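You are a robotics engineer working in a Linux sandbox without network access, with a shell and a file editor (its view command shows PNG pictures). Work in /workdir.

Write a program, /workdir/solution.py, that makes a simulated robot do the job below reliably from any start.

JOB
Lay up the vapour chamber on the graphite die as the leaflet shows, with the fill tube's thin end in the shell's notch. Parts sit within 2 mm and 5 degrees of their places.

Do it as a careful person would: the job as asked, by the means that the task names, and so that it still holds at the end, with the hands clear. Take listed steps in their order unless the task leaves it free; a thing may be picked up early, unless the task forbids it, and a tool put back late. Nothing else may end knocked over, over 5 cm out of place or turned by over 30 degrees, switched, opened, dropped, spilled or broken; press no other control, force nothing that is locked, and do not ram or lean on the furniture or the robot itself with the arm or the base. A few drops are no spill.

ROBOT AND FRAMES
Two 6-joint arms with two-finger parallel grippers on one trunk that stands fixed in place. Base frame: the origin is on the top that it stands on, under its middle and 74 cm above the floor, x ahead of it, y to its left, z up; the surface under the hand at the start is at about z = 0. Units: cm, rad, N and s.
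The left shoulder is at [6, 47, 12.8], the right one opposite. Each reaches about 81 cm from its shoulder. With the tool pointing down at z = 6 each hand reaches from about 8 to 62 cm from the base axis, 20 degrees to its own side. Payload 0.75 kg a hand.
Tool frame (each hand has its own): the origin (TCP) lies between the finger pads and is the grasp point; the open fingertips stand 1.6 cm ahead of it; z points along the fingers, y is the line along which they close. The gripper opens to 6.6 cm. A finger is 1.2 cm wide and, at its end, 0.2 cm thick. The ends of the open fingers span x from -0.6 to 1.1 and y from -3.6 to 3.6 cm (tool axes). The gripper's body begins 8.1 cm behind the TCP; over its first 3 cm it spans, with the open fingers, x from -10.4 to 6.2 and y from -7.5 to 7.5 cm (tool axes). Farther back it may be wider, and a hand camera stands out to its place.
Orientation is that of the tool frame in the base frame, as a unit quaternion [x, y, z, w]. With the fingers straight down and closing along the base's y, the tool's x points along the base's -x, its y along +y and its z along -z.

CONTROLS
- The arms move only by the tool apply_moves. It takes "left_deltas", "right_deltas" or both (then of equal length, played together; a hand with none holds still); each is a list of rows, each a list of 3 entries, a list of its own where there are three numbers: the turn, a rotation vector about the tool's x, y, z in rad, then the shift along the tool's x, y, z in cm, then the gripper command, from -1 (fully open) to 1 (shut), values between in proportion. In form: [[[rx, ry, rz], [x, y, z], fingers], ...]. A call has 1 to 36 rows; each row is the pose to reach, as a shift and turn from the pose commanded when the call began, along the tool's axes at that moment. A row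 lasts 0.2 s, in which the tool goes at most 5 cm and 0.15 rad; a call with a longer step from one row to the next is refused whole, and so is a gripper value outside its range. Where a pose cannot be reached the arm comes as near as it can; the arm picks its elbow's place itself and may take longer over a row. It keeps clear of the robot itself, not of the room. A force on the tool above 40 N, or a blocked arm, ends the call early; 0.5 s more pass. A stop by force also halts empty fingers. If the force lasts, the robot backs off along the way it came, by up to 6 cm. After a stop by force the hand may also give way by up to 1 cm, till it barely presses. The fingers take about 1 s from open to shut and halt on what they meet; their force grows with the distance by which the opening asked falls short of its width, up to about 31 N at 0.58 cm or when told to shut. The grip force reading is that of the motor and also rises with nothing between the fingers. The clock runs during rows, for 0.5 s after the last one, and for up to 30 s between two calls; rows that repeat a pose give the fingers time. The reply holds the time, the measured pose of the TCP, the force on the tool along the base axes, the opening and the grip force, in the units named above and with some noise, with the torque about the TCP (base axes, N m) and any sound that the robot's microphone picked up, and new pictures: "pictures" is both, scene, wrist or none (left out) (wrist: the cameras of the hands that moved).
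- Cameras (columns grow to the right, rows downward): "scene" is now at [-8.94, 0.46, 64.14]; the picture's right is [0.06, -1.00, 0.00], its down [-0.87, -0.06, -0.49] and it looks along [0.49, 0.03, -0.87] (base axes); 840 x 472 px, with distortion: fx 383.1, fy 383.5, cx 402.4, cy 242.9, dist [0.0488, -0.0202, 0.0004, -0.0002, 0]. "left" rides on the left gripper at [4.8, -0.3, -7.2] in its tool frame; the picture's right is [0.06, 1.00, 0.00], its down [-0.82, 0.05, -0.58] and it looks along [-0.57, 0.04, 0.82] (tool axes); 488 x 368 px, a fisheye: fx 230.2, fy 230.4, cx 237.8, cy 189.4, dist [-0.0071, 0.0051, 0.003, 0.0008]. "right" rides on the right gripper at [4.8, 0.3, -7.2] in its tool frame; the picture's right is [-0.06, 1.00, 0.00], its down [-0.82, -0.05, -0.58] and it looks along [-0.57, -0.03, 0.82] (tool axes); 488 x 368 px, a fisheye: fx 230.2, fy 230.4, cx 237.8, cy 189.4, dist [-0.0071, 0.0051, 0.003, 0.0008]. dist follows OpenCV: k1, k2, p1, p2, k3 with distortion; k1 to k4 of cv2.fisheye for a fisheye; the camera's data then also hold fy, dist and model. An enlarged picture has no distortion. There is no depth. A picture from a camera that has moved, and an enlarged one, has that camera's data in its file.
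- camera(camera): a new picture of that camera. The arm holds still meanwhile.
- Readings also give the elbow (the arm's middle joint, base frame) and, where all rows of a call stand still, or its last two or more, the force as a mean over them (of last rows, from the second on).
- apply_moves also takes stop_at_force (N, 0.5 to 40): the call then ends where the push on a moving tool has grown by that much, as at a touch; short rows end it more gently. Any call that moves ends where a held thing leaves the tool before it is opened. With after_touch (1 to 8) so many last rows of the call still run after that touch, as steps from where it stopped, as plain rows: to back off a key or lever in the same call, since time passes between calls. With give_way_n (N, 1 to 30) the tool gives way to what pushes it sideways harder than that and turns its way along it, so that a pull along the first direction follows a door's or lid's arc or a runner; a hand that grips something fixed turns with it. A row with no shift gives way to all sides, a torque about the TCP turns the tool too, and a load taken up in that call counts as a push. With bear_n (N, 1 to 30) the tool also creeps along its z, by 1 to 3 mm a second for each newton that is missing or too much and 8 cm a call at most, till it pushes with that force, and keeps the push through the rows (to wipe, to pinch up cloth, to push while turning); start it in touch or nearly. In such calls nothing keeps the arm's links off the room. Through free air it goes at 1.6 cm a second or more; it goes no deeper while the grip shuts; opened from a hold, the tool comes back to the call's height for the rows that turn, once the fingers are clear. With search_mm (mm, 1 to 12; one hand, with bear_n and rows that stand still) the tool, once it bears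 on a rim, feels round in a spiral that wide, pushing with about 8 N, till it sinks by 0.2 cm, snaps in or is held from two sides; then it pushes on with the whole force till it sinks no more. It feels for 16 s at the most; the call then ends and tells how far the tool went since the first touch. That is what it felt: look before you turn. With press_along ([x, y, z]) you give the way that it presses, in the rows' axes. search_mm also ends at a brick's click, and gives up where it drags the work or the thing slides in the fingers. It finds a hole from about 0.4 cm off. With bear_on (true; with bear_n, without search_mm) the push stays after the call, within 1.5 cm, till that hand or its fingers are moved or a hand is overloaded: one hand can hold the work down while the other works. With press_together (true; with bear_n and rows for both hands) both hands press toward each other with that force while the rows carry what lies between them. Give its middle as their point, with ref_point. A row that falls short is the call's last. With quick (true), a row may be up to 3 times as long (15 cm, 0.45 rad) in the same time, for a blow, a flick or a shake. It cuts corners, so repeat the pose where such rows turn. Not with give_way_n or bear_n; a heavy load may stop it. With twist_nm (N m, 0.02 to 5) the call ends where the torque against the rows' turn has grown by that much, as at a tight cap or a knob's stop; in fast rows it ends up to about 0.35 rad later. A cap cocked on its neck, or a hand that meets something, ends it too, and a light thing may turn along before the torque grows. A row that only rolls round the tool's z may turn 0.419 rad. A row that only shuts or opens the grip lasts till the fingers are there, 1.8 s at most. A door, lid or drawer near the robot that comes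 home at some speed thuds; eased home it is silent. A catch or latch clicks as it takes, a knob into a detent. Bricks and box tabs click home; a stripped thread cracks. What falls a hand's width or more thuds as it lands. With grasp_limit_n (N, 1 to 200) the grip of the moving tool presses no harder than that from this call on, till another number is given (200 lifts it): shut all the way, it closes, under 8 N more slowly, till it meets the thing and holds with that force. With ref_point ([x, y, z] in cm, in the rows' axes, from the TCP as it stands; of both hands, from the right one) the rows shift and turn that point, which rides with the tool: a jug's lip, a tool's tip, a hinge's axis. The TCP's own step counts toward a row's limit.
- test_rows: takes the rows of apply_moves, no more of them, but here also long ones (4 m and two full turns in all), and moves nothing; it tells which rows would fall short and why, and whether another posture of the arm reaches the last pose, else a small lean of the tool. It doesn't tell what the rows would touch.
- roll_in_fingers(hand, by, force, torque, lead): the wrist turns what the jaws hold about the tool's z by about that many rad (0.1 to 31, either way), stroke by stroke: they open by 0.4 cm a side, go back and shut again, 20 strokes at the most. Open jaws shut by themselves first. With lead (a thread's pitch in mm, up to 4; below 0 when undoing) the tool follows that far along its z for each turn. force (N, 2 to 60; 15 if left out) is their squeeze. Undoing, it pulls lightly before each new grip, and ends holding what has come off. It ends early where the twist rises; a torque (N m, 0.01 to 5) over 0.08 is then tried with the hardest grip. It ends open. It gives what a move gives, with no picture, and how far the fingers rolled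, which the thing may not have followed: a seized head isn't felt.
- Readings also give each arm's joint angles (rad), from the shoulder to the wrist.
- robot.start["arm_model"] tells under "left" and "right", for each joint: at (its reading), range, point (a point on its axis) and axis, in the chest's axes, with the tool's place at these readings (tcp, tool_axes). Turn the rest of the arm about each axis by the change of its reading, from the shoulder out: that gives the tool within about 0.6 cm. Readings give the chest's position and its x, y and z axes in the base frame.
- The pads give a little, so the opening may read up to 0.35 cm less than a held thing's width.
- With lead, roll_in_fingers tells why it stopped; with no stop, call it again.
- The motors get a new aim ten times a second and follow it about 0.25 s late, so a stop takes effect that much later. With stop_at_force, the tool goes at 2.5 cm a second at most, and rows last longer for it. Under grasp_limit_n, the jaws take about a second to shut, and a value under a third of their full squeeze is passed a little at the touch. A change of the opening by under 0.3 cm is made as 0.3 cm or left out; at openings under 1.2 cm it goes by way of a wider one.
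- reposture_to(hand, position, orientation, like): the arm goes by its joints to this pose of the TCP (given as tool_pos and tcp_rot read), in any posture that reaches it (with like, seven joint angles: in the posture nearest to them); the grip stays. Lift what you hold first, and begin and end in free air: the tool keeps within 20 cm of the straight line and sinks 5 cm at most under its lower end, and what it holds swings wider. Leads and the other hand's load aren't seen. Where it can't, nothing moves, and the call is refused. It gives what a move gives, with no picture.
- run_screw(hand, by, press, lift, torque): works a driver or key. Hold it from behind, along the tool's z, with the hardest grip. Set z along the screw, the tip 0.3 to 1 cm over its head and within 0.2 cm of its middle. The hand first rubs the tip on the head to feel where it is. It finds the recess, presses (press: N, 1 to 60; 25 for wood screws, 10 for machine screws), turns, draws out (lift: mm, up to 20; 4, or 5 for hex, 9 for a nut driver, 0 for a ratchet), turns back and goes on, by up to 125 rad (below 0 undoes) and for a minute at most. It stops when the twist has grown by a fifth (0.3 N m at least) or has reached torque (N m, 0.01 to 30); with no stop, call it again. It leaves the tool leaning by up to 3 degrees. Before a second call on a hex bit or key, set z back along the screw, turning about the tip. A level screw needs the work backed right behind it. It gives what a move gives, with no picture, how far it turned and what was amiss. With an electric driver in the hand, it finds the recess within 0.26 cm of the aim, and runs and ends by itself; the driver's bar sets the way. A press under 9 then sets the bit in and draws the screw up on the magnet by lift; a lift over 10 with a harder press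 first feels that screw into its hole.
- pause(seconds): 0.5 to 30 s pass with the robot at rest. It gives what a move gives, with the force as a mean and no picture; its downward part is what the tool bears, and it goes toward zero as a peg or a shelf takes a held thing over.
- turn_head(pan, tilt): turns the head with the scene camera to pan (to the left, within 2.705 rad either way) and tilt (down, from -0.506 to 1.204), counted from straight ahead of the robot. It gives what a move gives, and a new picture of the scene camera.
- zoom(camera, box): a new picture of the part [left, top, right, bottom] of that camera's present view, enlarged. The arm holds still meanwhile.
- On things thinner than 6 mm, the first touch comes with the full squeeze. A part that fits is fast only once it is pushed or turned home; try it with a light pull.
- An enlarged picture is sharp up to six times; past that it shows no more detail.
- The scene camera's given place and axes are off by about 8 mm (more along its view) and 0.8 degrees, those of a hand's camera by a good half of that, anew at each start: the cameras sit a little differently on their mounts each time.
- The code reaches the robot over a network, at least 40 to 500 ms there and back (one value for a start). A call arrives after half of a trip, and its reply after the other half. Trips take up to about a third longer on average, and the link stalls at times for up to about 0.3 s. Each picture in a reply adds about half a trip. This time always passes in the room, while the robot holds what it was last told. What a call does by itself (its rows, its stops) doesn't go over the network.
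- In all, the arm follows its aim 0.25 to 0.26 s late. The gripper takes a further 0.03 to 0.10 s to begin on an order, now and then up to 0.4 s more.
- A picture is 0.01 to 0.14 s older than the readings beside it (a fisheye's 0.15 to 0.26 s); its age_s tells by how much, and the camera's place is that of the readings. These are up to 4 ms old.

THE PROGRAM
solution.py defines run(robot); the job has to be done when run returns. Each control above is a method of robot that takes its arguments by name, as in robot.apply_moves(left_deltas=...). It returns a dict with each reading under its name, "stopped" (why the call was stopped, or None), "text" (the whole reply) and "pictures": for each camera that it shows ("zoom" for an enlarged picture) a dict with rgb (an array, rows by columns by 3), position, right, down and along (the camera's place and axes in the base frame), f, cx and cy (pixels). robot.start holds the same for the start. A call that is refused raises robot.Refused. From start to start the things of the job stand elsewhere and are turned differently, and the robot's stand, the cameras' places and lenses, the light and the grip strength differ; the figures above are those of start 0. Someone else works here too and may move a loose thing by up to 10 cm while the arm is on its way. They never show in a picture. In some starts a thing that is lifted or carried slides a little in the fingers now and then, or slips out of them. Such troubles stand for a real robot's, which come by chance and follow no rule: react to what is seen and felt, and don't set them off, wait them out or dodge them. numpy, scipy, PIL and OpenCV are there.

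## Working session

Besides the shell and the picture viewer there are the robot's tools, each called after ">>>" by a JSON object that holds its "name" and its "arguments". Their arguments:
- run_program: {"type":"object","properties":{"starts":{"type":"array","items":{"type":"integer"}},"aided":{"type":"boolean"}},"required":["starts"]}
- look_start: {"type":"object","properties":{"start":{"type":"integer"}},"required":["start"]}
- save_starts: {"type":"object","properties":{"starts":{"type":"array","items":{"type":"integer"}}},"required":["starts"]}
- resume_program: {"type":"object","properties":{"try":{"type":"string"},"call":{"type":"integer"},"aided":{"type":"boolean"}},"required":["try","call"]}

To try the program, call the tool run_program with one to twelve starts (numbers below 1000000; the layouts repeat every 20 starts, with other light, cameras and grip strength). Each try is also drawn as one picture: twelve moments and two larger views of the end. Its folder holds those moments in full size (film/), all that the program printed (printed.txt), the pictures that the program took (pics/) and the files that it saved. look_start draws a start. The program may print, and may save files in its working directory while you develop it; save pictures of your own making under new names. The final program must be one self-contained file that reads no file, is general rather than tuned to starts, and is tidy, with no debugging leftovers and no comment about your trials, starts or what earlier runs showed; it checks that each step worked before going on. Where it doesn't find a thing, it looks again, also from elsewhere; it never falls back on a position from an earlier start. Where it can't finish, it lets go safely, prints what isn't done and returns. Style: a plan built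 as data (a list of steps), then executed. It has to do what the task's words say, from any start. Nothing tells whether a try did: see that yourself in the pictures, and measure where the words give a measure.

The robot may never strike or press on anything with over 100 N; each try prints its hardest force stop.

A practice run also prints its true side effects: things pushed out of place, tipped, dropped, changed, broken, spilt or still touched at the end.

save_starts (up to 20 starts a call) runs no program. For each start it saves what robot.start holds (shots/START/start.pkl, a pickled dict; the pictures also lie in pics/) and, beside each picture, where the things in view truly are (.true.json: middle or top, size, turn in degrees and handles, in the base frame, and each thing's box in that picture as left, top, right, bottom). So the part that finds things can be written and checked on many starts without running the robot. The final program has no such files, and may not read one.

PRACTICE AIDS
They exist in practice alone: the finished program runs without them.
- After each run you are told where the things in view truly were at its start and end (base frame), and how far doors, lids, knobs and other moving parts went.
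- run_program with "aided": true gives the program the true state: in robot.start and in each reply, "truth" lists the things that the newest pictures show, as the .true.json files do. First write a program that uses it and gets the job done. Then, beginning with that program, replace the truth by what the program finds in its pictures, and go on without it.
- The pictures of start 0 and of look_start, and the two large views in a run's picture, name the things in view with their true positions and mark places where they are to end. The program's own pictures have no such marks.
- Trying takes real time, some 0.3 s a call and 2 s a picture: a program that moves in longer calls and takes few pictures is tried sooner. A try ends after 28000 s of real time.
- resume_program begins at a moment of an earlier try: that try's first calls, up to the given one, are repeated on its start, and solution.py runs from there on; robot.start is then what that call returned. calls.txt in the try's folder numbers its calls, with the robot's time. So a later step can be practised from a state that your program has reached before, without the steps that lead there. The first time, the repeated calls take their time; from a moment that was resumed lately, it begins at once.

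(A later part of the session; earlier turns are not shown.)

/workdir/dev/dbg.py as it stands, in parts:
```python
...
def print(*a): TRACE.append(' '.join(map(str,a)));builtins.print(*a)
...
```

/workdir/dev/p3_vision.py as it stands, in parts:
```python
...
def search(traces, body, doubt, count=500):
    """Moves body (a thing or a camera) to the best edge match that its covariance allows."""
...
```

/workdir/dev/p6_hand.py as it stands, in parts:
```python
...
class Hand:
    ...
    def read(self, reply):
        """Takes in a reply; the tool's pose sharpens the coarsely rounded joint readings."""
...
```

View /tmp/v.png

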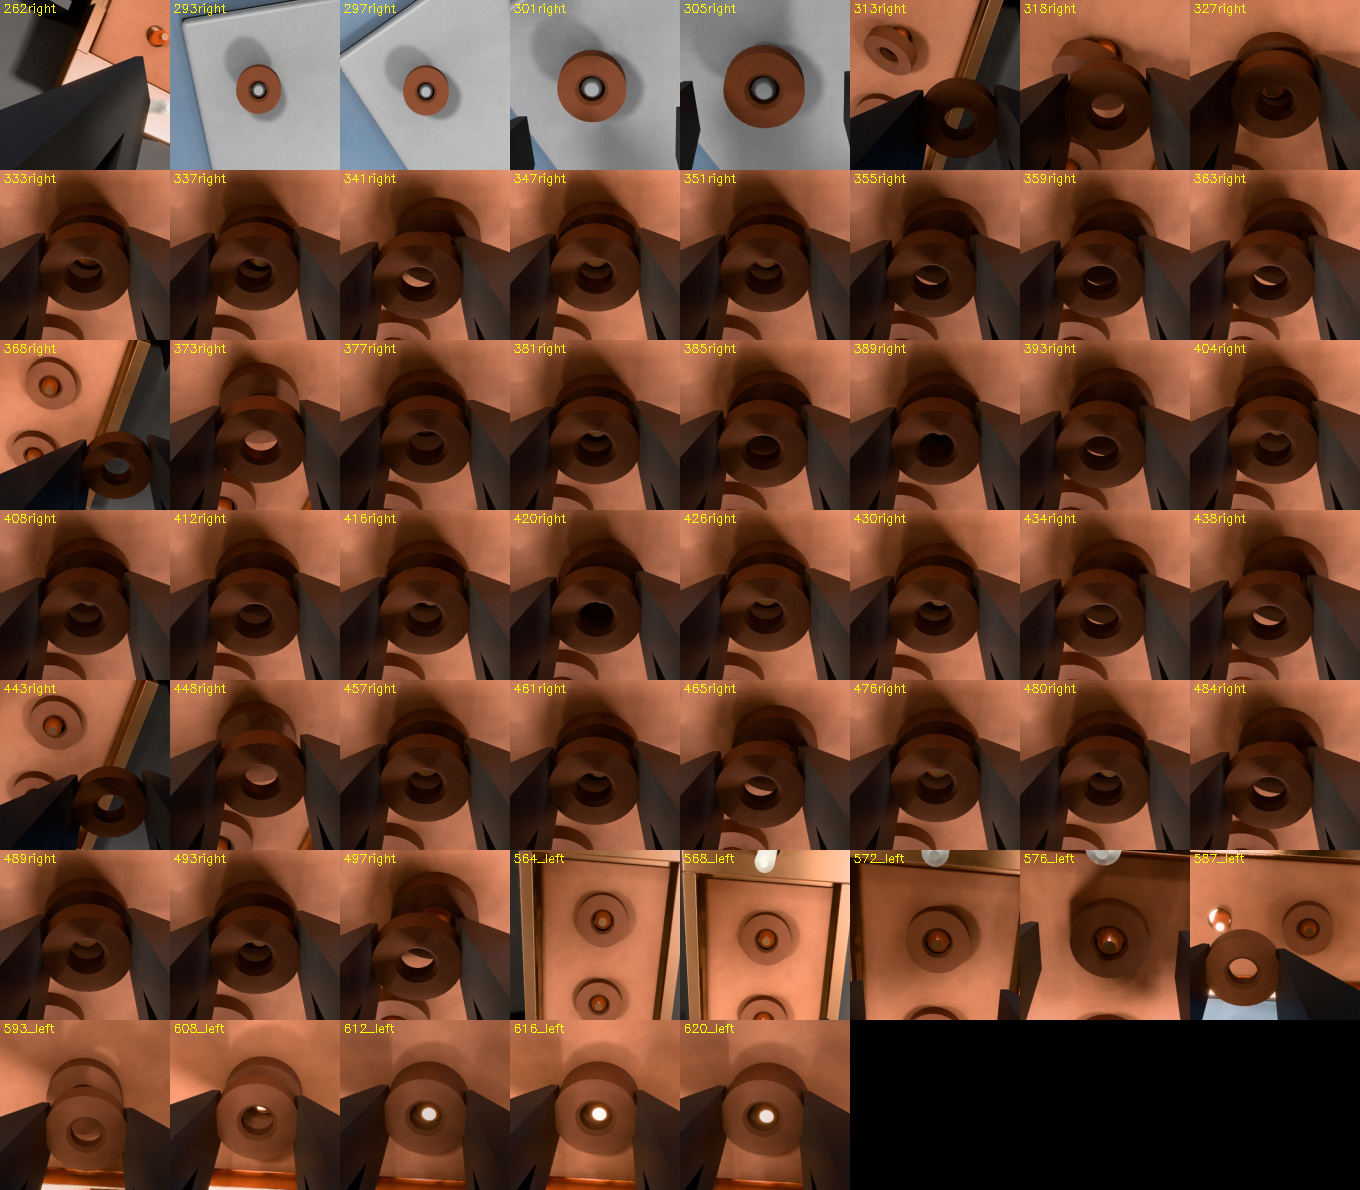

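```bash
cd /workdir/dev; python3 - <<'E'
import glob,re,numpy as np
for r in ('027_start52','027_start58','027_start60'):
    c=[l.split() for l in open(f'../runs/{r}/calls.txt')]
    print(r,[int(a[0]) for a,b in zip(c[1:],c) if a[3]=='camera' and b[3]=='reposture_to'][:8])
rows={}
for f in sorted(glob.glob('../runs/02[46]*/trace.txt')):
    L=open(f).read().split('\n');part=None
    for i,l in enumerate(L):
        if ' PLACE ' in l: part=l.split('PLACE ')[1].split(' on')[0].split(' over')[0].split(' in')[0]
        if 'lower True' in l:
            m=re.search(r'MISS \[(.*?)\] mm \[(.*?)\] deg',L[i-1]);d=np.array(m[1].split(),float);a=np.array(m[2].split(),float)
            rows.setdefault(part,[]).append((np.hypot(*d[:2]),d[2],np.hypot(*a[:2])))
for p,v in rows.items():
    v=np.array(v);print(p,len(v),*['%s %s'%(n,np.percentile(v[:,k],[10,50,90,100]).round(1)) for k,n in enumerate(('aside','z','tilt'))])
E
```

```text
027_start52 [384]
027_start58 [495]
027_start60 [314, 353, 490, 614, 722, 761, 797, 833]
shell 19 aside [0.4 0.5 0.6 0.7] z [-0.   0.6  1.5  1.8] tilt [0.1 0.5 0.9 1.5]
wick 19 aside [0.2 0.6 1.1 1.1] z [ 9.2 10.7 11.6 12. ] tilt [0.2 0.4 0.7 0.9]
ring 56 aside [0.2 0.4 0.8 1. ] z [1.6 3.1 4.6 5.3] tilt [ 0.2  0.7  7.3 10.3]
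fill tube 19 aside [0.3 0.5 0.7 0.8] z [0.1 0.4 0.9 1.4] tilt [0.2 0.4 0.7 1. ]
closing sheet 17 aside [0.4 0.5 0.6 0.7] z [1.5 4.  5.  5.5] tilt [0.3 1.3 3.7 4. ]
pressure block 19 aside [0.4 0.6 0.8 0.9] z [-0.4  0.5  1.7  2.7] tilt [0.4 0.7 1.2 1.8]
ring weight 19 aside [0.5 0.8 1.1 1.2] z [0.2 0.6 2.  2.7] tilt [0.3 0.4 0.7 0.8]
```

```bash
cd /workdir/dev; ls; wc -l p*.py; cat build.sh; cat p0_head.py p1_shape.py p2_parts.py
```

```text
a1.py
a2.py
a3.py
bd.py
build.sh
cal.py
cal0.pkl
cal1.pkl
cal2.py
cal3.pkl
cal3.py
cal4.pkl
cal4.py
cp.py
dbg.py
drop.py
dv.py
e1.py
e2.py
e3.py
e4.py
e5.py
e6.py
ed.py
ev.sh
explib.py
fr.py
g1.py
g2.py
lay.pkl
lay.py
lg.sh
lk.py
mem.py
mkres.py
old
p0_head.py
p1_shape.py
p2_parts.py
p3_vision.py
p4_detect.py
p5_arm.py
p6_hand.py
p7_bench.py
p8_grasp.py
p9_job.py
pic.py
pshapes.py
q1.py
q2.py
q3.py
res.py
rp.py
show.py
st1.py
st2.py
st3.py
st4.py
sv.py
t1.py
t2.py
t5.py
t6.py
t7.py
t8.py
ts.py
u1.py
u2.py
u3.py
u4.py
u5.py
u6.py
u7.py
w1.py
   94 p0_head.py
  105 p1_shape.py
  180 p2_parts.py
  283 p3_vision.py
  124 p4_detect.py
  107 p5_arm.py
  172 p6_hand.py
  320 p7_bench.py
  113 p8_grasp.py
  335 p9_job.py
    8 pic.py
   54 pshapes.py
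 1895 total
#!/bin/bash
cd /workdir/dev; cat p[0-9]_*.py "$@" > ../solution.py
"""Lays up the vapour chamber on the graphite die, in the order of the leaflet.

Every part is located by fitting its edges in the camera pictures. The hand camera measures
where the hand truly is and how the part lies in the fingers; the arm is corrected until the
part stands over its place, and the result is checked before the next step. Units: cm, rad, N.
"""
from contextlib import suppress
from dataclasses import dataclass
from functools import partial
from itertools import product
from operator import itemgetter

import cv2
import numpy as np
from scipy.linalg import block_diag
from scipy.spatial import ConvexHull, KDTree
from scipy.spatial.transform import Rotation

UP = np.array([0.0, 0.0, 1.0])
BY_SCORE = itemgetter(0)


# ---------------------------------------------------------------- geometry

def turn(vector):
    return Rotation.from_rotvec(vector).as_matrix()


def turn_of(matrix):
    return Rotation.from_matrix(matrix).as_rotvec()


def pose(position=(0, 0, 0), rotation=None):
    result = np.eye(4)
    result[:3, 3] = position
    if rotation is not None:
        result[:3, :3] = rotation
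    return result


def flat(x, y, z, yaw):
    return pose((x, y, z), turn(UP * yaw))


def inverse(frame):
    return pose(-frame[:3, :3].T @ frame[:3, 3], frame[:3, :3].T)


def apply(frame, points):
    return np.asarray(points, float) @ frame[:3, :3].T + frame[:3, 3]


def nudge(frame, step):
    """The frame shifted by step[:3] and turned about its origin by step[3:], in outer axes."""
    return pose(frame[:3, 3] + step[:3], turn(step[3:]) @ frame[:3, :3])


def gap(frame, other):
    """The step that nudges other onto frame."""
    return np.r_[frame[:3, 3] - other[:3, 3], turn_of(frame[:3, :3] @ other[:3, :3].T)]


def lifted(frame, height):
    return pose(frame[:3, 3] + UP * height, frame[:3, :3])


def yaw_of(frame):
    return np.arctan2(frame[1, 0], frame[0, 0])


def tilt_of(frame):
    return np.arccos(np.clip(frame[2, 2], -1, 1))


def wrap(angle, period=2 * np.pi):
    return (angle + period / 2) % period - period / 2


def norm(vector, axis=None):
    return np.linalg.norm(vector, axis=axis)


def unit(vectors):
    return vectors / (np.linalg.norm(vectors, axis=-1, keepdims=True) + 1e-12)


def spread(shift, rise, tilt, yaw):
    """The covariance of a pose's step, from standard deviations."""
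    return np.diag(np.square([shift, shift, rise, tilt, tilt, yaw]))


def spread_along(shift):
    """The covariance of a pose that is in doubt along one line only, by this shift."""
    return np.pad(np.outer(shift, shift), (0, 3))


# ---------------------------------------------------------------- shapes

class Shape:
    """A rigid thing: points on its edges, round flanks, and convex solids that hide edges."""

    PITCH = 0.06

    def __init__(self, halo=-0.012):
        self.points, self.tangents = np.zeros((0, 3)), np.zeros((0, 3))
        self.flanks, self.solids = [], []
        self.halo = halo

    def add(self, points, tangents):
        self.points = np.vstack([self.points, points])
        self.tangents = np.vstack([self.tangents, np.broadcast_to(tangents, points.shape)])

    @classmethod
    def along(cls, start, end):
        count = max(2, int(norm(end - start) / cls.PITCH + 0.37))
        return start + np.outer((np.arange(count) + 0.5) / count, end - start)

    def path(self, *corners):
        corners = np.array(corners, float)
        for start, end in zip(corners, corners[1:]):
            self.add(self.along(start, end), unit(end - start))

    def rectangle(self, xs, ys, z):
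        self.path(*[(xs[i], ys[j], z) for i, j in ((0, 0), (1, 0), (1, 1), (0, 1), (0, 0))])

    @staticmethod
    def spokes(axis, count):
        first = unit(np.cross(axis, [1.0, 0.0, 0.0]))
        angles = np.arange(count) * 2 * np.pi / count
        return np.outer(np.cos(angles), first) + np.outer(np.sin(angles), np.cross(axis, first))

    def circle(self, centre, radius, axis=UP):
        spokes = self.spokes(axis, max(16, int(2 * np.pi * radius / self.PITCH)))
        self.add(np.asarray(centre) + radius * spokes, np.cross(axis, spokes))

    def solid(self, corners, bores=()):
        """A convex solid; bores are upright holes (x, y, radius) through it."""
        corners = np.array(corners, float)
        planes = np.unique(ConvexHull(corners).equations.round(6), axis=0)
        self.solids.append((planes, bores, corners))

    def box(self, xs, ys, zs, bores=(), foot=True, edges=True):
        self.solid([(x, y, z) for x in xs for y in ys for z in zs], bores)
        if edges:
            for z in zs[0 if foot else 1:]:
                self.rectangle(xs, ys, z)
            for x in xs:
                for y in ys:
                    self.path((x, y, zs[0]), (x, y, zs[1]))

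    def lathe(self, origin, profile, rims, axis=UP, bores=()):
        """A convex turned solid from (height, radius) pairs; rims tells which show an edge."""
        axis = np.asarray(axis, float)
        rings = [(np.asarray(origin) + axis * height, radius) for height, radius in profile]
        self.solid(np.vstack([c + r * self.spokes(axis, 12) for c, r in rings]), bores)
        self.flanks += list(zip(rings, rings[1:]))
        for index in rims:
            self.circle(*rings[index], axis)

    def edges(self, eye):
        """Edge points and tangents, with the outlines of the round flanks as seen from eye."""
        points, tangents = [self.points], [self.tangents]
        for (start, r0), (end, r1) in self.flanks:
            axis, length = unit(end - start), norm(end - start)
            height = (eye - start) @ axis
            toward = eye - start - axis * height
            cosine = (r0 + (r1 - r0) * height / length) / (norm(toward) + 1e-9)
            if abs(cosine) < 0.9:
                for sine in np.array([-1, 1]) * np.sqrt(1 - cosine ** 2):
                    spoke = cosine * unit(toward) + sine * np.cross(axis, unit(toward))
                    a, b = start + r0 * spoke, end + r1 * spoke
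                    points.append(self.along(a, b))
                    tangents.append(np.broadcast_to(unit(b - a), points[-1].shape))
        return np.vstack(points), np.vstack(tangents)

    def hides(self, points, eye, margin):
        """Which points are hidden from eye by the solids, grown by margin."""
        hidden = np.zeros(len(points), bool)
        rays = eye - points
        for planes, bores, _ in self.solids:
            slope = rays @ planes[:, :3].T
            slope[np.abs(slope) < 1e-9] = 1e-9
            cut = (margin - planes[:, 3] - points @ planes[:, :3].T) / slope
            enter = np.where(slope < 0, cut, 0).max(axis=1).clip(0)
            leave = np.where(slope > 0, cut, 1).min(axis=1).clip(None, 1)
            hit = enter < leave
            for x, y, radius in bores:
                ends = [points[:, :2] + rays[:, :2] * t[:, None] - (x, y) for t in (enter, leave)]
                hit &= np.maximum(norm(ends[0], 1), norm(ends[1], 1)) > radius - margin
            hidden |= hit
        return hidden

    def distances(self, points):
        """How near each point comes to the solids; below zero if it lies inside."""
        return np.min([(points @ planes[:, :3].T + planes[:, 3]).max(axis=1)
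                       for planes, _, _ in self.solids], axis=0)

    def corners(self):
        return np.vstack([corners for _, _, corners in self.solids])


# ---------------------------------------------------------------- the things of the job
# Frames: x along the length, z up from the underside. The die's origin lies on the bench between
# its pins, with the forks toward -y; the tube lies along y, about its axis, thin end toward +y.

PIN_X, POST_X, NOTCH_X = 5.4, 2.8, 2.6
DIE_TOP, BED_TOP, PIN_TOP, FORK_TOP = 1.75, 3.4, 6.84, 4.32
FLOOR, RIM, POST_TOP = 0.2, 0.8, 1.05
WICK_H, RING_H, SHEET_H, BLOCK_H, PEG_TOP, WEIGHT_H = 0.2, 0.4, 0.25, 1.6, 3.0, 2.6
TUBE_R, TUBE_Y, TUBE_Z = 0.4, -5.01, 3.92
RACK_TOP = 1.8
SIDES = (-1, 1)
POSTS = [k * POST_X for k in (-1, 0, 1)]
PIN_HOLES = [(k * PIN_X, 0.3) for k in SIDES]


def die_shape():
    shape = Shape()
    shape.box((-8.48, 8.48), (-9.18, 4.18), (0, DIE_TOP))
    shape.box((-6.2, 6.2), (-1.88, 1.88), (DIE_TOP, BED_TOP))
    for k in SIDES:
        shape.lathe((k * PIN_X, 0, 0), [(BED_TOP, 0.255), (PIN_TOP - 0.25, 0.255), (PIN_TOP, 0.1)],
                    rims=[0, 2])
        shape.box((k * 8.13, k * 10.5), (-3.48, -1.52), (DIE_TOP, 2.17), foot=False)
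        shape.box((k * 8.5, k * 10.5), (-3.48, -1.52), (0, DIE_TOP), edges=False)
        bolt = 0.565 * Shape.spokes(UP, 6) + (k * 9.6, -2.5, 2.61)
        shape.path(*bolt, bolt[0])
        shape.solid([*bolt, *(bolt - 0.44 * UP)])
    saddle = TUBE_Z - TUBE_R
    prong = [(0.44, saddle), (0.44, 4.03), (0.69, FORK_TOP), (1.0, FORK_TOP), (1.0, saddle)]
    for ys in ((-3.9, -3.3), (-7.5, -6.9)):
        shape.box((NOTCH_X - 1, NOTCH_X + 1), ys, (DIE_TOP, saddle), edges=False)
        for k in SIDES:
            shape.solid([(NOTCH_X + k * x, y, z) for y in ys for x, z in prong])
            shape.rectangle((NOTCH_X + k * 0.69, NOTCH_X + k), ys, FORK_TOP)
            for y in ys:
                shape.path((NOTCH_X + k, y, DIE_TOP), (NOTCH_X + k, y, FORK_TOP))
    shape.box((NOTCH_X - 1, NOTCH_X + 1), (-8.59, -8.0), (DIE_TOP, 4.08), foot=False)
    return shape


def shell_shape():
    shape = Shape()
    length, width, cavity = (-6.2, 6.2), (-2.6, 2.6), ((-4.6, 4.6), (-2.2, 2.2))
    shape.box(cavity[0], width, (0, FLOOR), edges=False)
    for k in SIDES:
        shape.box((k * 4.6, k * 6.2), width, (0, RIM), [(k * PIN_X, 0, 0.4)], edges=False)
        shape.box(cavity[0], (k * 2.2, k * 2.6), (0, RIM), edges=False)
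        shape.circle((k * PIN_X, 0, RIM), 0.395)
        shape.circle((k * PIN_X, 0, RIM - 0.1), 0.29)
        x = NOTCH_X + k * 0.325
        for end, y in ((6.2, 2.6), (4.6, 2.2)):
            shape.path((NOTCH_X, -y, FLOOR), (x, -y, FLOOR), (x, -y, RIM), (k * end, -y, RIM),
                       (k * end, y, RIM), (0, y, RIM))
        shape.path((x, -2.2, RIM), (x, -2.6, RIM))
        for y in width:
            shape.path((k * 6.2, y, 0), (k * 6.2, y, RIM))
    shape.rectangle(length, width, 0)
    shape.rectangle(*cavity, FLOOR)
    for x in POSTS:
        shape.lathe((x, 0, 0), [(FLOOR, 0.25), (POST_TOP - 0.18, 0.25), (POST_TOP, 0.13)],
                    rims=[0, 2])
    return shape


def plate_shape(length, width, height, holes, chamfer=0.0):
    shape = Shape()
    shape.box((-length / 2, length / 2), (-width / 2, width / 2), (0, height),
              [(x, 0, radius + chamfer) for x, radius in holes])
    for x, radius in holes:
        shape.circle((x, 0, height), radius + chamfer)
        shape.circle((x, 0, height - chamfer if chamfer else 0), radius)
    return shape


def ribbed_board_shape():
    shape = plate_shape(14.38, 24.96, 0.72, [])
    for x, y in product((-3.82, 3.82), (-8.52, 0, 8.52)):
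        shape.box((x - 0.4, x + 0.4), (y - 1.55, y + 1.55), (0, RACK_TOP), edges=False)
    return shape


def pegged_board_shape():
    shape = plate_shape(14, 9.96, 0.68, [])
    for x in (-4.53, 0, 4.53):
        shape.solid(0.5 * np.vstack([Shape.spokes(UP, 8)] * 2) + (x, -2.62, 0)
                    + np.repeat([0, RACK_TOP], 8)[:, None] * UP)
    for y in (0.15, 4.0):
        shape.box((-3.2, -1.4), (y - 0.28, y + 0.28), (0.68, RACK_TOP), foot=False)
    return shape


def block_shape():
    shape = plate_shape(12.8, 4.6, BLOCK_H, PIN_HOLES, 0.1)
    shape.lathe((0, 0, 0), [(BLOCK_H, 0.4), (PEG_TOP - 0.3, 0.4), (PEG_TOP, 0.2)], rims=[0, 2])
    return shape


def ring_shape(radius, height, bore, chamfer):
    shape = Shape()
    shape.lathe((0, 0, 0), [(0, radius), (height, radius)], [0, 1], bores=[(0, 0, bore + chamfer)])
    shape.circle((0, 0, height), bore + chamfer)
    shape.circle((0, 0, height - chamfer), bore)
    return shape


def tube_shape():
    shape = Shape()
    shape.lathe((0, 0, 0), [(-2.85, TUBE_R), (1.85, TUBE_R), (2.15, 0.243)], [0], axis=(0, 1, 0))
    shape.lathe((0, 0, 0), [(2.15, 0.243), (2.85, 0.243)], [1], axis=(0, 1, 0))
    return shape


def finger_corner(opening, side, front, outer, up):
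    """A point on a finger's edge, in the tool's axes about the middle between the fingertips."""
    x = 0.5 + 0.193 * up if front else -0.5 - 0.368 * up
    y = opening / 2 - 0.008 + (0.167 + 0.463 * up if outer else 0.107 * up)
    return x, side * y, -up


def finger_points(opening, heights):
    return np.array([finger_corner(opening, side, front, outer, up)
                     for side in SIDES for front in (0, 1) for outer in (0, 1) for up in heights])


def jaws_shape(opening):
    shape = Shape(halo=0.06)
    for side in SIDES:
        corner = partial(finger_corner, opening, side)
        shape.solid([corner(f, o, up) for f in (0, 1) for o in (0, 1) for up in (0, 5)])
        shape.path(corner(1, 1, 3), corner(1, 1, 0), corner(1, 0, 0), corner(0, 0, 0),
                   corner(0, 0, 3))
        shape.path(corner(1, 0, 0), corner(1, 0, 3))
        shape.solid([(x, side * (opening / 2 + y), z) for x in (-3.2, 2.6) for y in (0.4, 2.7)
                     for z in (-5, -9.7)])
    return shape


@dataclass
class Kind:
    """How a sort of thing looks, and how it is held."""
    shape: Shape
    colour: str
    size: tuple                 # its footprint
    top: float                  # the height of its upper face
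    period: float = np.pi       # its symmetry about z; 0 if it is round
    rest: float = 0.0           # the height at which it lies ready
    grip: tuple = (0, 0, 0)     # where the fingertips take it
    squeeze: float = 0.0
    mass: float = 0.0
    middle: tuple = (0, 0, 0)   # the middle of its footprint
    mark_x: float = 0.0         # where along its length it shows which way round it lies

    @property
    def width(self):
        return min(self.size)


KINDS = {
    "die": Kind(die_shape(), "dark", (17, 13.4), DIE_TOP, 2 * np.pi, middle=(0, -2.5, 0)),
    "ribbed board": Kind(ribbed_board_shape(), "plain", (14.4, 25), 0.72),
    "pegged board": Kind(pegged_board_shape(), "plain", (14, 10), 0.68, 2 * np.pi),
    "shell": Kind(shell_shape(), "copper", (12.4, 5.2), RIM, 2 * np.pi, RACK_TOP,
                  grip=(0, 0, 0.05), squeeze=25, mass=0.3, mark_x=NOTCH_X),
    "sheet": Kind(plate_shape(12.4, 5.2, SHEET_H, [(x, 0.345) for x in POSTS] + PIN_HOLES),
                  "copper", (12.4, 5.2), SHEET_H, np.pi, RACK_TOP,
                  grip=(0, 0, -0.14), squeeze=15, mass=0.14),
    "wick": Kind(plate_shape(8.9, 4.0, WICK_H, [(x, 0.335) for x in POSTS]),
                 "copper", (8.9, 4.0), WICK_H, np.pi, RACK_TOP,
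                 grip=(0, 0, -0.12), squeeze=10, mass=0.03),
    "block": Kind(block_shape(), "dark", (12.8, 4.6), BLOCK_H,
                  grip=(0, 0, 0.6), squeeze=25, mass=0.17),
    "weight": Kind(ring_shape(2.5, WEIGHT_H, 0.455, 0.15), "metal", (5, 5), WEIGHT_H, 0,
                   grip=(0, 0, 1.2), squeeze=30, mass=0.39),
    "ring": Kind(ring_shape(0.798, RING_H, 0.3, 0.08), "copper", (1.6, 1.6), RING_H, 0, RACK_TOP,
                 grip=(0, 0, -0.12), squeeze=10),
    "tube": Kind(tube_shape(), "copper", (0.8, 5.7), 0, 2 * np.pi, RACK_TOP + TUBE_R,
                 grip=(0, -0.35, -0.45), squeeze=12),
}
```

```bash
cd /workdir/dev; cat p9_job.py
```

```text
# ---------------------------------------------------------------- the job

@dataclass
class Step:
    """Sets one part on its seat, given in the frame of the thing that takes it."""
    title: str
    part: str
    on: str
    seat: tuple
    entry: float            # above the seat: where the part meets its pins, posts or forks
    floor: float = -9.0     # above the seat: how low the fingertips may go
    guided: bool = True     # whether those centre it from all sides


PLAN = [
    Step("shell on the die's pins", "shell", "die", (0, 0, BED_TOP), PIN_TOP - BED_TOP),
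    Step("wick over the posts", "wick", "shell", (0, 0, FLOOR), POST_TOP - FLOOR,
         floor=RIM - FLOOR + 0.25),
    *[Step(f"ring on post {number}", "ring", "shell", (x, 0, FLOOR + WICK_H),
           POST_TOP - FLOOR - WICK_H, floor=0.1) for number, x in enumerate(POSTS, 1)],
    Step("fill tube in the forks and the notch", "tube", "die", (NOTCH_X, TUBE_Y, TUBE_Z), 0.7,
         guided=False),
    Step("closing sheet on the pins", "sheet", "die", (0, 0, BED_TOP + RIM),
         PIN_TOP - BED_TOP - RIM, floor=0.15),
    Step("pressure block on the pins", "block", "die", (0, 0, BED_TOP + RIM + SHEET_H),
         PIN_TOP - BED_TOP - RIM - SHEET_H),
    Step("ring weight on the block's peg", "weight", "block", (0, 0, BLOCK_H), PEG_TOP - BLOCK_H),
]
ATTEMPTS = 12
LOOKOUTS = list(product((12, 32), (-33, -11, 11, 33)))


class Job:
    """Carries out the steps of the plan, and begins a step anew when it goes wrong."""

    def __init__(self, robot):
        self.bench = Bench(robot)
        self.troubles = (Interrupted, robot.Refused, np.linalg.LinAlgError)
        self.grasp = self.taken_from = self.drift = None
        self.fumbles = 0

    def clear_hands(self, but=None):
        for hand in self.bench.hands:
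            if hand is not but:
                hand.park()

    def survey(self):
        self.clear_hands()
        for hand in self.bench.hands:
            self.bench.calibrate(hand)
        self.bench.survey()

    def scan(self, name, x, y):
        """Looks for a part from above this spot, with the camera of a hand."""
        bench = self.bench
        choices = [(hand, pose((x, y, TRAVEL_HEIGHT), tool_down(yaw)))
                   for hand in bench.hands for yaw in np.arange(4) * np.pi / 2]
        costs = [site_cost(bench, hand, None, tips, FULL_OPENING)
                 + 20 * bench.ground.clutter(apply(tips, GRIPPER_BODY)) for hand, tips in choices]
        if min(costs) > 3:
            return
        hand, tips = choices[int(np.argmin(costs))]
        self.clear_hands(but=hand)
        hand.rise(TRAVEL_HEIGHT)
        hand.set_fingers(FULL_OPENING)
        hand.go(hand.reach(tips))
        with suppress(Interrupted):
            bench.look_at_die(hand, [(x, y, 0)])
        area = np.array([[x], [y]]) + [-11, 11]
        bench.find(name, bench.picture(hand.camera),
                   [(area, height) for height in (0.0, RACK_TOP, BED_TOP + RIM)])

    def locate(self, name, distrust):
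        """A part of this name that is still to be used; a stray one comes first."""
        bench = self.bench
        for part in bench.named(name):
            if distrust and part.stray and not part.fixed:
                bench.lose(part)
        for spot in bench.lost_at[name] + LOOKOUTS:
            if bench.missing(name):
                self.scan(name, *spot)
        found = [part for part in bench.named(name) if not part.fixed]
        if not found:
            raise Interrupted(f"the {name} is nowhere to be seen")
        return max(found, key=lambda part: part.stray)

    @staticmethod
    def steer(hand, goal, across, upright):
        """Strokes the fingertips to goal until they come to rest within this slack."""
        short = []
        for count in range(16):
            hand.stroke(goal, gain=max(0.25, 0.7 / (1 + count / 2)))
            miss = gap(goal, hand.jaws.frame)
            excess = max(np.hypot(norm(miss[:2]), 4 * miss[5]) / across, abs(miss[2]) / upright,
                         norm(miss[3:5]) / 0.03)
            if excess < 1 + max(0, count - 4) / 8:
                return
            short = short[-3:] + [-miss[2]]
            stuck = len(short) == 4 and min(short) > max(0.2, np.ptp(short))
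            if stuck or (short[-1] > 0.3 and hand.push > 20):
                break
        raise Interrupted(f"the {hand.side} hand does not come to rest where it should")

    def sight(self, hand, part):
        """Looks at a part that is about to be taken, and at which way round it lies."""
        view = self.bench.look_at_part(hand, part)
        if part.kind.period > np.pi and self.bench.lies_reversed(view, part):
            part.frame = part.frame @ flat(0, 0, 0, np.pi)
            raise Interrupted(f"the {part.name} lies the other way round")

    def approach(self, part, height):
        """Brings the open fingers to this height over the part, and looks at it."""
        hand, goal = self.grasp.hand, part.frame @ self.grasp.tips
        hand.set_fingers(openings(part)[0])
        hand.go(hand.reach(lifted(goal, height - goal[2, 3])))
        self.bench.calibrate(hand)
        self.sight(hand, part)

    def drag(self, part):
        """Draws a hemmed-in part into the open, under the shut fingertips."""
        hand = self.grasp.hand
        self.grasp.tips, shift = choose_drag(self.bench, hand, part)
        self.approach(part, TRAVEL_HEIGHT)
        self.approach(part, part.summit + 3)
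        hand.grip(0, grasp_limit_n=part.kind.squeeze)
        goal = part.frame @ self.grasp.tips
        self.steer(hand, lifted(goal, 0.7), 0.15, 0.2)
        hand.go(*[hand.reach(pose(offset) @ goal, hand.joints)
                  for offset in (-0.7 * UP, shift - 0.7 * UP, shift + 1.5 * UP)], pace=0.4)
        part.frame = pose(shift) @ part.frame
        self.bench.lose(part)
        raise Interrupted(f"the {part.name} had to be drawn into the open first")

    def pick(self, part):
        """Takes a part. Where it lies flat on something, the fingertips feel for that first."""
        tips, hand, kind = self.grasp.tips, self.grasp.hand, part.kind
        depth = kind.top - kind.grip[2]
        self.approach(part, min(part.summit + 3, TRAVEL_HEIGHT))
        self.steer(hand, lifted(part.frame @ tips, depth + 0.7), 0.25, 0.25)
        self.sight(hand, part)
        goal = part.frame @ tips
        if self.bench.clearances(apply(goal, finger_points(hand.opening, [0])), part).min() > 0.4:
            self.steer(hand, goal, 0.15, 0.15 if part.stray else 0.1)
        else:
            self.steer(hand, lifted(goal, depth + 0.5), 0.12, 0.2)
            hand.go(hand.reach(lifted(goal, -0.55), hand.joints), pace=0.5)
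            hand.set_fingers(kind.width + 0.4)
            hand.play([hand.aim] * 4)
        self.taken_from = part.frame
        hand.grip(0, grasp_limit_n=kind.squeeze)
        if not hand.has(kind):
            raise Interrupted(f"the fingers missed the {part.name}")
        offset = gap(inverse(hand.jaws.frame) @ part.frame, inverse(tips))
        hand.held, hand.hold = part, nudge(inverse(tips), offset * [1, 0, 1, 1, 1, 0])
        hand.arm.load = kind.mass

    def watch(self, seat):
        """Looks at the held part; returns the step from its seat to where it is."""
        hand = self.grasp.hand
        corners = hand.held.shape.corners()
        self.bench.look_at_die(hand, np.vstack([hand.held.extent(), apply(seat, corners)]))
        return gap(hand.held.frame, seat)

    def over(self, seat, height):
        """Where the fingertips are when they hold the part this high over its seat."""
        return lifted(seat, height) @ inverse(self.grasp.hand.hold)

    def carry(self, step, seat):
        """Brings the held part over its seat, by way of a place where it does not hide the die."""
        hand = self.grasp.hand
        top = max(thing.summit for thing in self.bench.things if thing is not hand.held)
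        goal = self.over(seat, top + 2.5 - seat[2, 3])
        side = min((1.25 * k * hand.held.kind.width * goal[:3, 1] for k in SIDES),
                   key=lambda side: norm(goal[:3, 3] + side))
        back = 0.2 * max(hand.held.kind.size) * np.cross(goal[:3, 1], -UP)
        asides = [pose(offset * (1, 1, 0)) @ goal for offset in (side + back, side, -side)]
        hand.rise(goal[2, 3])
        hand.go(hand.reach(min(asides, key=lambda frame: hand.solve(frame) is None)))
        self.watch(seat)
        hand.go(*[hand.reach(self.over(seat, height), hand.joints)
                  for height in (top + 2.5 - seat[2, 3], step.entry + 1.8)])
        self.steer(hand, self.over(seat, step.entry + 1.1), 0.2, 0.25)
        self.watch(seat)
        self.drift = np.zeros(6)

    def lower(self, step, seat):
        """Lines the held part up and lowers it, looking after each move; tells if it is down."""
        hand, kind = self.grasp.hand, self.grasp.hand.held.kind
        release = release_height(step, kind, inverse(hand.hold))
        hover, stalls = max(step.entry + 0.25, release), 0

        def aside(miss):
            return np.hypot(norm(miss[:2]), miss[5] * max(kind.size) / 2 if kind.period else 0)

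        if hand.held.position[2] < seat[2, 3] + step.entry:
            hand.rise(self.over(seat, hover + 0.5)[2, 3])
        self.steer(hand, nudge(self.over(seat, hover), -self.drift), 0.07, 0.12)
        miss = self.watch(seat)
        if max(aside(miss + self.drift), 2 * norm(miss[3:5])) > 0.12:
            return False
        for count in range(12):
            threaded, left = miss[2] < step.entry - 0.28, miss[2] - release
            if left < 0.2 + 0.25 * stalls * threaded:
                return aside(miss) < (0.25 if threaded and step.guided else 0.12)
            if aside(miss) > 0.3 or stalls > 3:
                return False
            before, wanted = miss, min(left + 0.05, 1.3 if threaded and not stalls else 0.9)
            if stalls or (count and aside(miss) > 0.12):
                hand.wiggle(np.r_[-miss[:2], -wanted])
            else:
                hand.shift(-wanted, pace=0.6)
            miss = self.watch(seat)
            stalls = stalls + 1 if before[2] - miss[2] < 0.3 * wanted else 0
            if count == 0 and release < step.entry:
                self.drift[:2] = 0.6 * (miss - before)[:2]
        return False

    def place(self, step, seat):
        for tries in range(9):
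            if tries % 3 == 0:
                self.carry(step, seat)
            if self.lower(step, seat):
                return
        raise Interrupted(f"the {step.part} does not go down onto its seat")

    @staticmethod
    def let_go(hand):
        width, hand.held, hand.arm.load = hand.opening, None, 0.0
        hand.grip(min(FULL_OPENING, width + 1.1))
        hand.rise(max(hand.jaws.position[2] + 2.5, PIN_TOP + 1))
        hand.grip(FULL_OPENING)

    def is_seated(self, step, part, seat):
        """Looks whether the part lies on its seat; if so, it counts as fixed from now on."""
        bench, hand, before = self.bench, self.grasp.hand, part.frame
        part.frame = seat
        view, fits = bench.look_at_die(hand, part.extent()), []
        for doubt in (spread(0.08, 0.002, 0.0005, 0.015), spread(0.1, 0.25, 0.04, 0.02)):
            part.frame = seat
            fit([view], part, bench.solids(), doubt)
            fits.append((evidence(view, part, bench.solids(), credit=1), gap(part.frame, seat)))
        (level, miss), (free, slant) = fits
        lift = slant[2] + norm(slant[3:5]) * max(part.kind.size) / 2
        part.fixed = bool(level > LIKELY and norm(miss[:2]) < (0.19 if step.guided else 0.15)
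                          and (lift < 0.25 or free < level + 0.08))
        part.frame = nudge(seat, miss) if part.fixed else before
        return part.fixed

    def attempt(self, step, failures):
        bench = self.bench
        if bench.missing("die"):
            raise Interrupted("the die is nowhere to be seen")
        seat = bench.named(step.on)[0].frame @ pose(step.seat)
        if not (self.grasp and self.grasp.hand.held):
            part = self.locate(step.part, distrust=failures % 4 == 3)
            bench.touched = True
            for _ in range(2 if part.stray else 1):
                self.grasp = choose_grasp(bench, step, part, seat, failures)
                part.frame = part.frame @ self.grasp.at_pick
                self.clear_hands(but=self.grasp.hand)
                self.grasp.hand.rise(TRAVEL_HEIGHT)
                self.approach(part, TRAVEL_HEIGHT)
            if norm(part.position - seat[:3, 3]) < 0.5 and self.is_seated(step, part, seat):
                return
            hemmed_in = room(bench, part, part.frame @ self.grasp.tips, openings(part)[0]) < 0.1
            if part.stray and self.fumbles >= (0 if hemmed_in else 2):
                self.fumbles = -1
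                self.drag(part)
            self.fumbles += 1
            self.pick(part)
            self.fumbles = 0
        part, seat = self.grasp.hand.held, seat @ self.grasp.at_seat
        self.place(step, seat)
        part.stray = True
        self.let_go(self.grasp.hand)
        if not self.is_seated(step, part, seat):
            self.bench.lose(part)
            raise Interrupted(f"the {part.name} is not on its seat")

    def put_back(self, hand):
        """Sets the held part down where it was taken."""
        part = hand.held
        try:
            hand.rise(TRAVEL_HEIGHT)
            for height in (TRAVEL_HEIGHT - self.taken_from[2, 3], 1.5):
                hand.go(hand.reach(self.over(self.taken_from, height)))
            self.steer(hand, self.over(self.taken_from, 0.15), 0.15, 0.3)
        finally:
            self.bench.lose(part)
            self.let_go(hand)

    def recover(self, keep_hold):
        """Frees the hands after a trouble and, unless one still has its part, surveys anew."""
        for hand in (hand for hand in self.bench.hands if not hand.parked):
            hand.arm.doubt, hand.droop = Arm.UNTRIED, np.zeros(6)
            hand.play([hand.aim] * 4)
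            if hand.held and not hand.has(hand.held.kind):
                self.bench.lose(hand.held)
                hand.held, hand.arm.load = None, 0.0
            if not hand.held and hand.fingers == 1:
                self.let_go(hand)
            hand.rise(TRAVEL_HEIGHT)
            hand.repose(hand.joints)
            if hand.held and not keep_hold:
                self.put_back(hand)
        if not any(hand.held for hand in self.bench.hands):
            self.survey()

    def do(self, step):
        """Tells whether the step got done."""
        for failures in range(ATTEMPTS):
            try:
                self.attempt(step, failures)
                return True
            except self.troubles as trouble:
                print(f"{step.title}: {trouble}")
            for _ in range(3):
                with suppress(*self.troubles):
                    self.recover(keep_hold=failures % 3 < 2)
                    break
        return False


def run(robot):
    job = Job(robot)
    left = list(PLAN)
    with suppress(*job.troubles):
        job.survey()
    while left and job.do(left[0]):
        left.pop(0)
    with suppress(*job.troubles):
        job.clear_hands()
    print("Not done: " + "; ".join(step.title for step in left) if left else "The lay-up is done.")
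```

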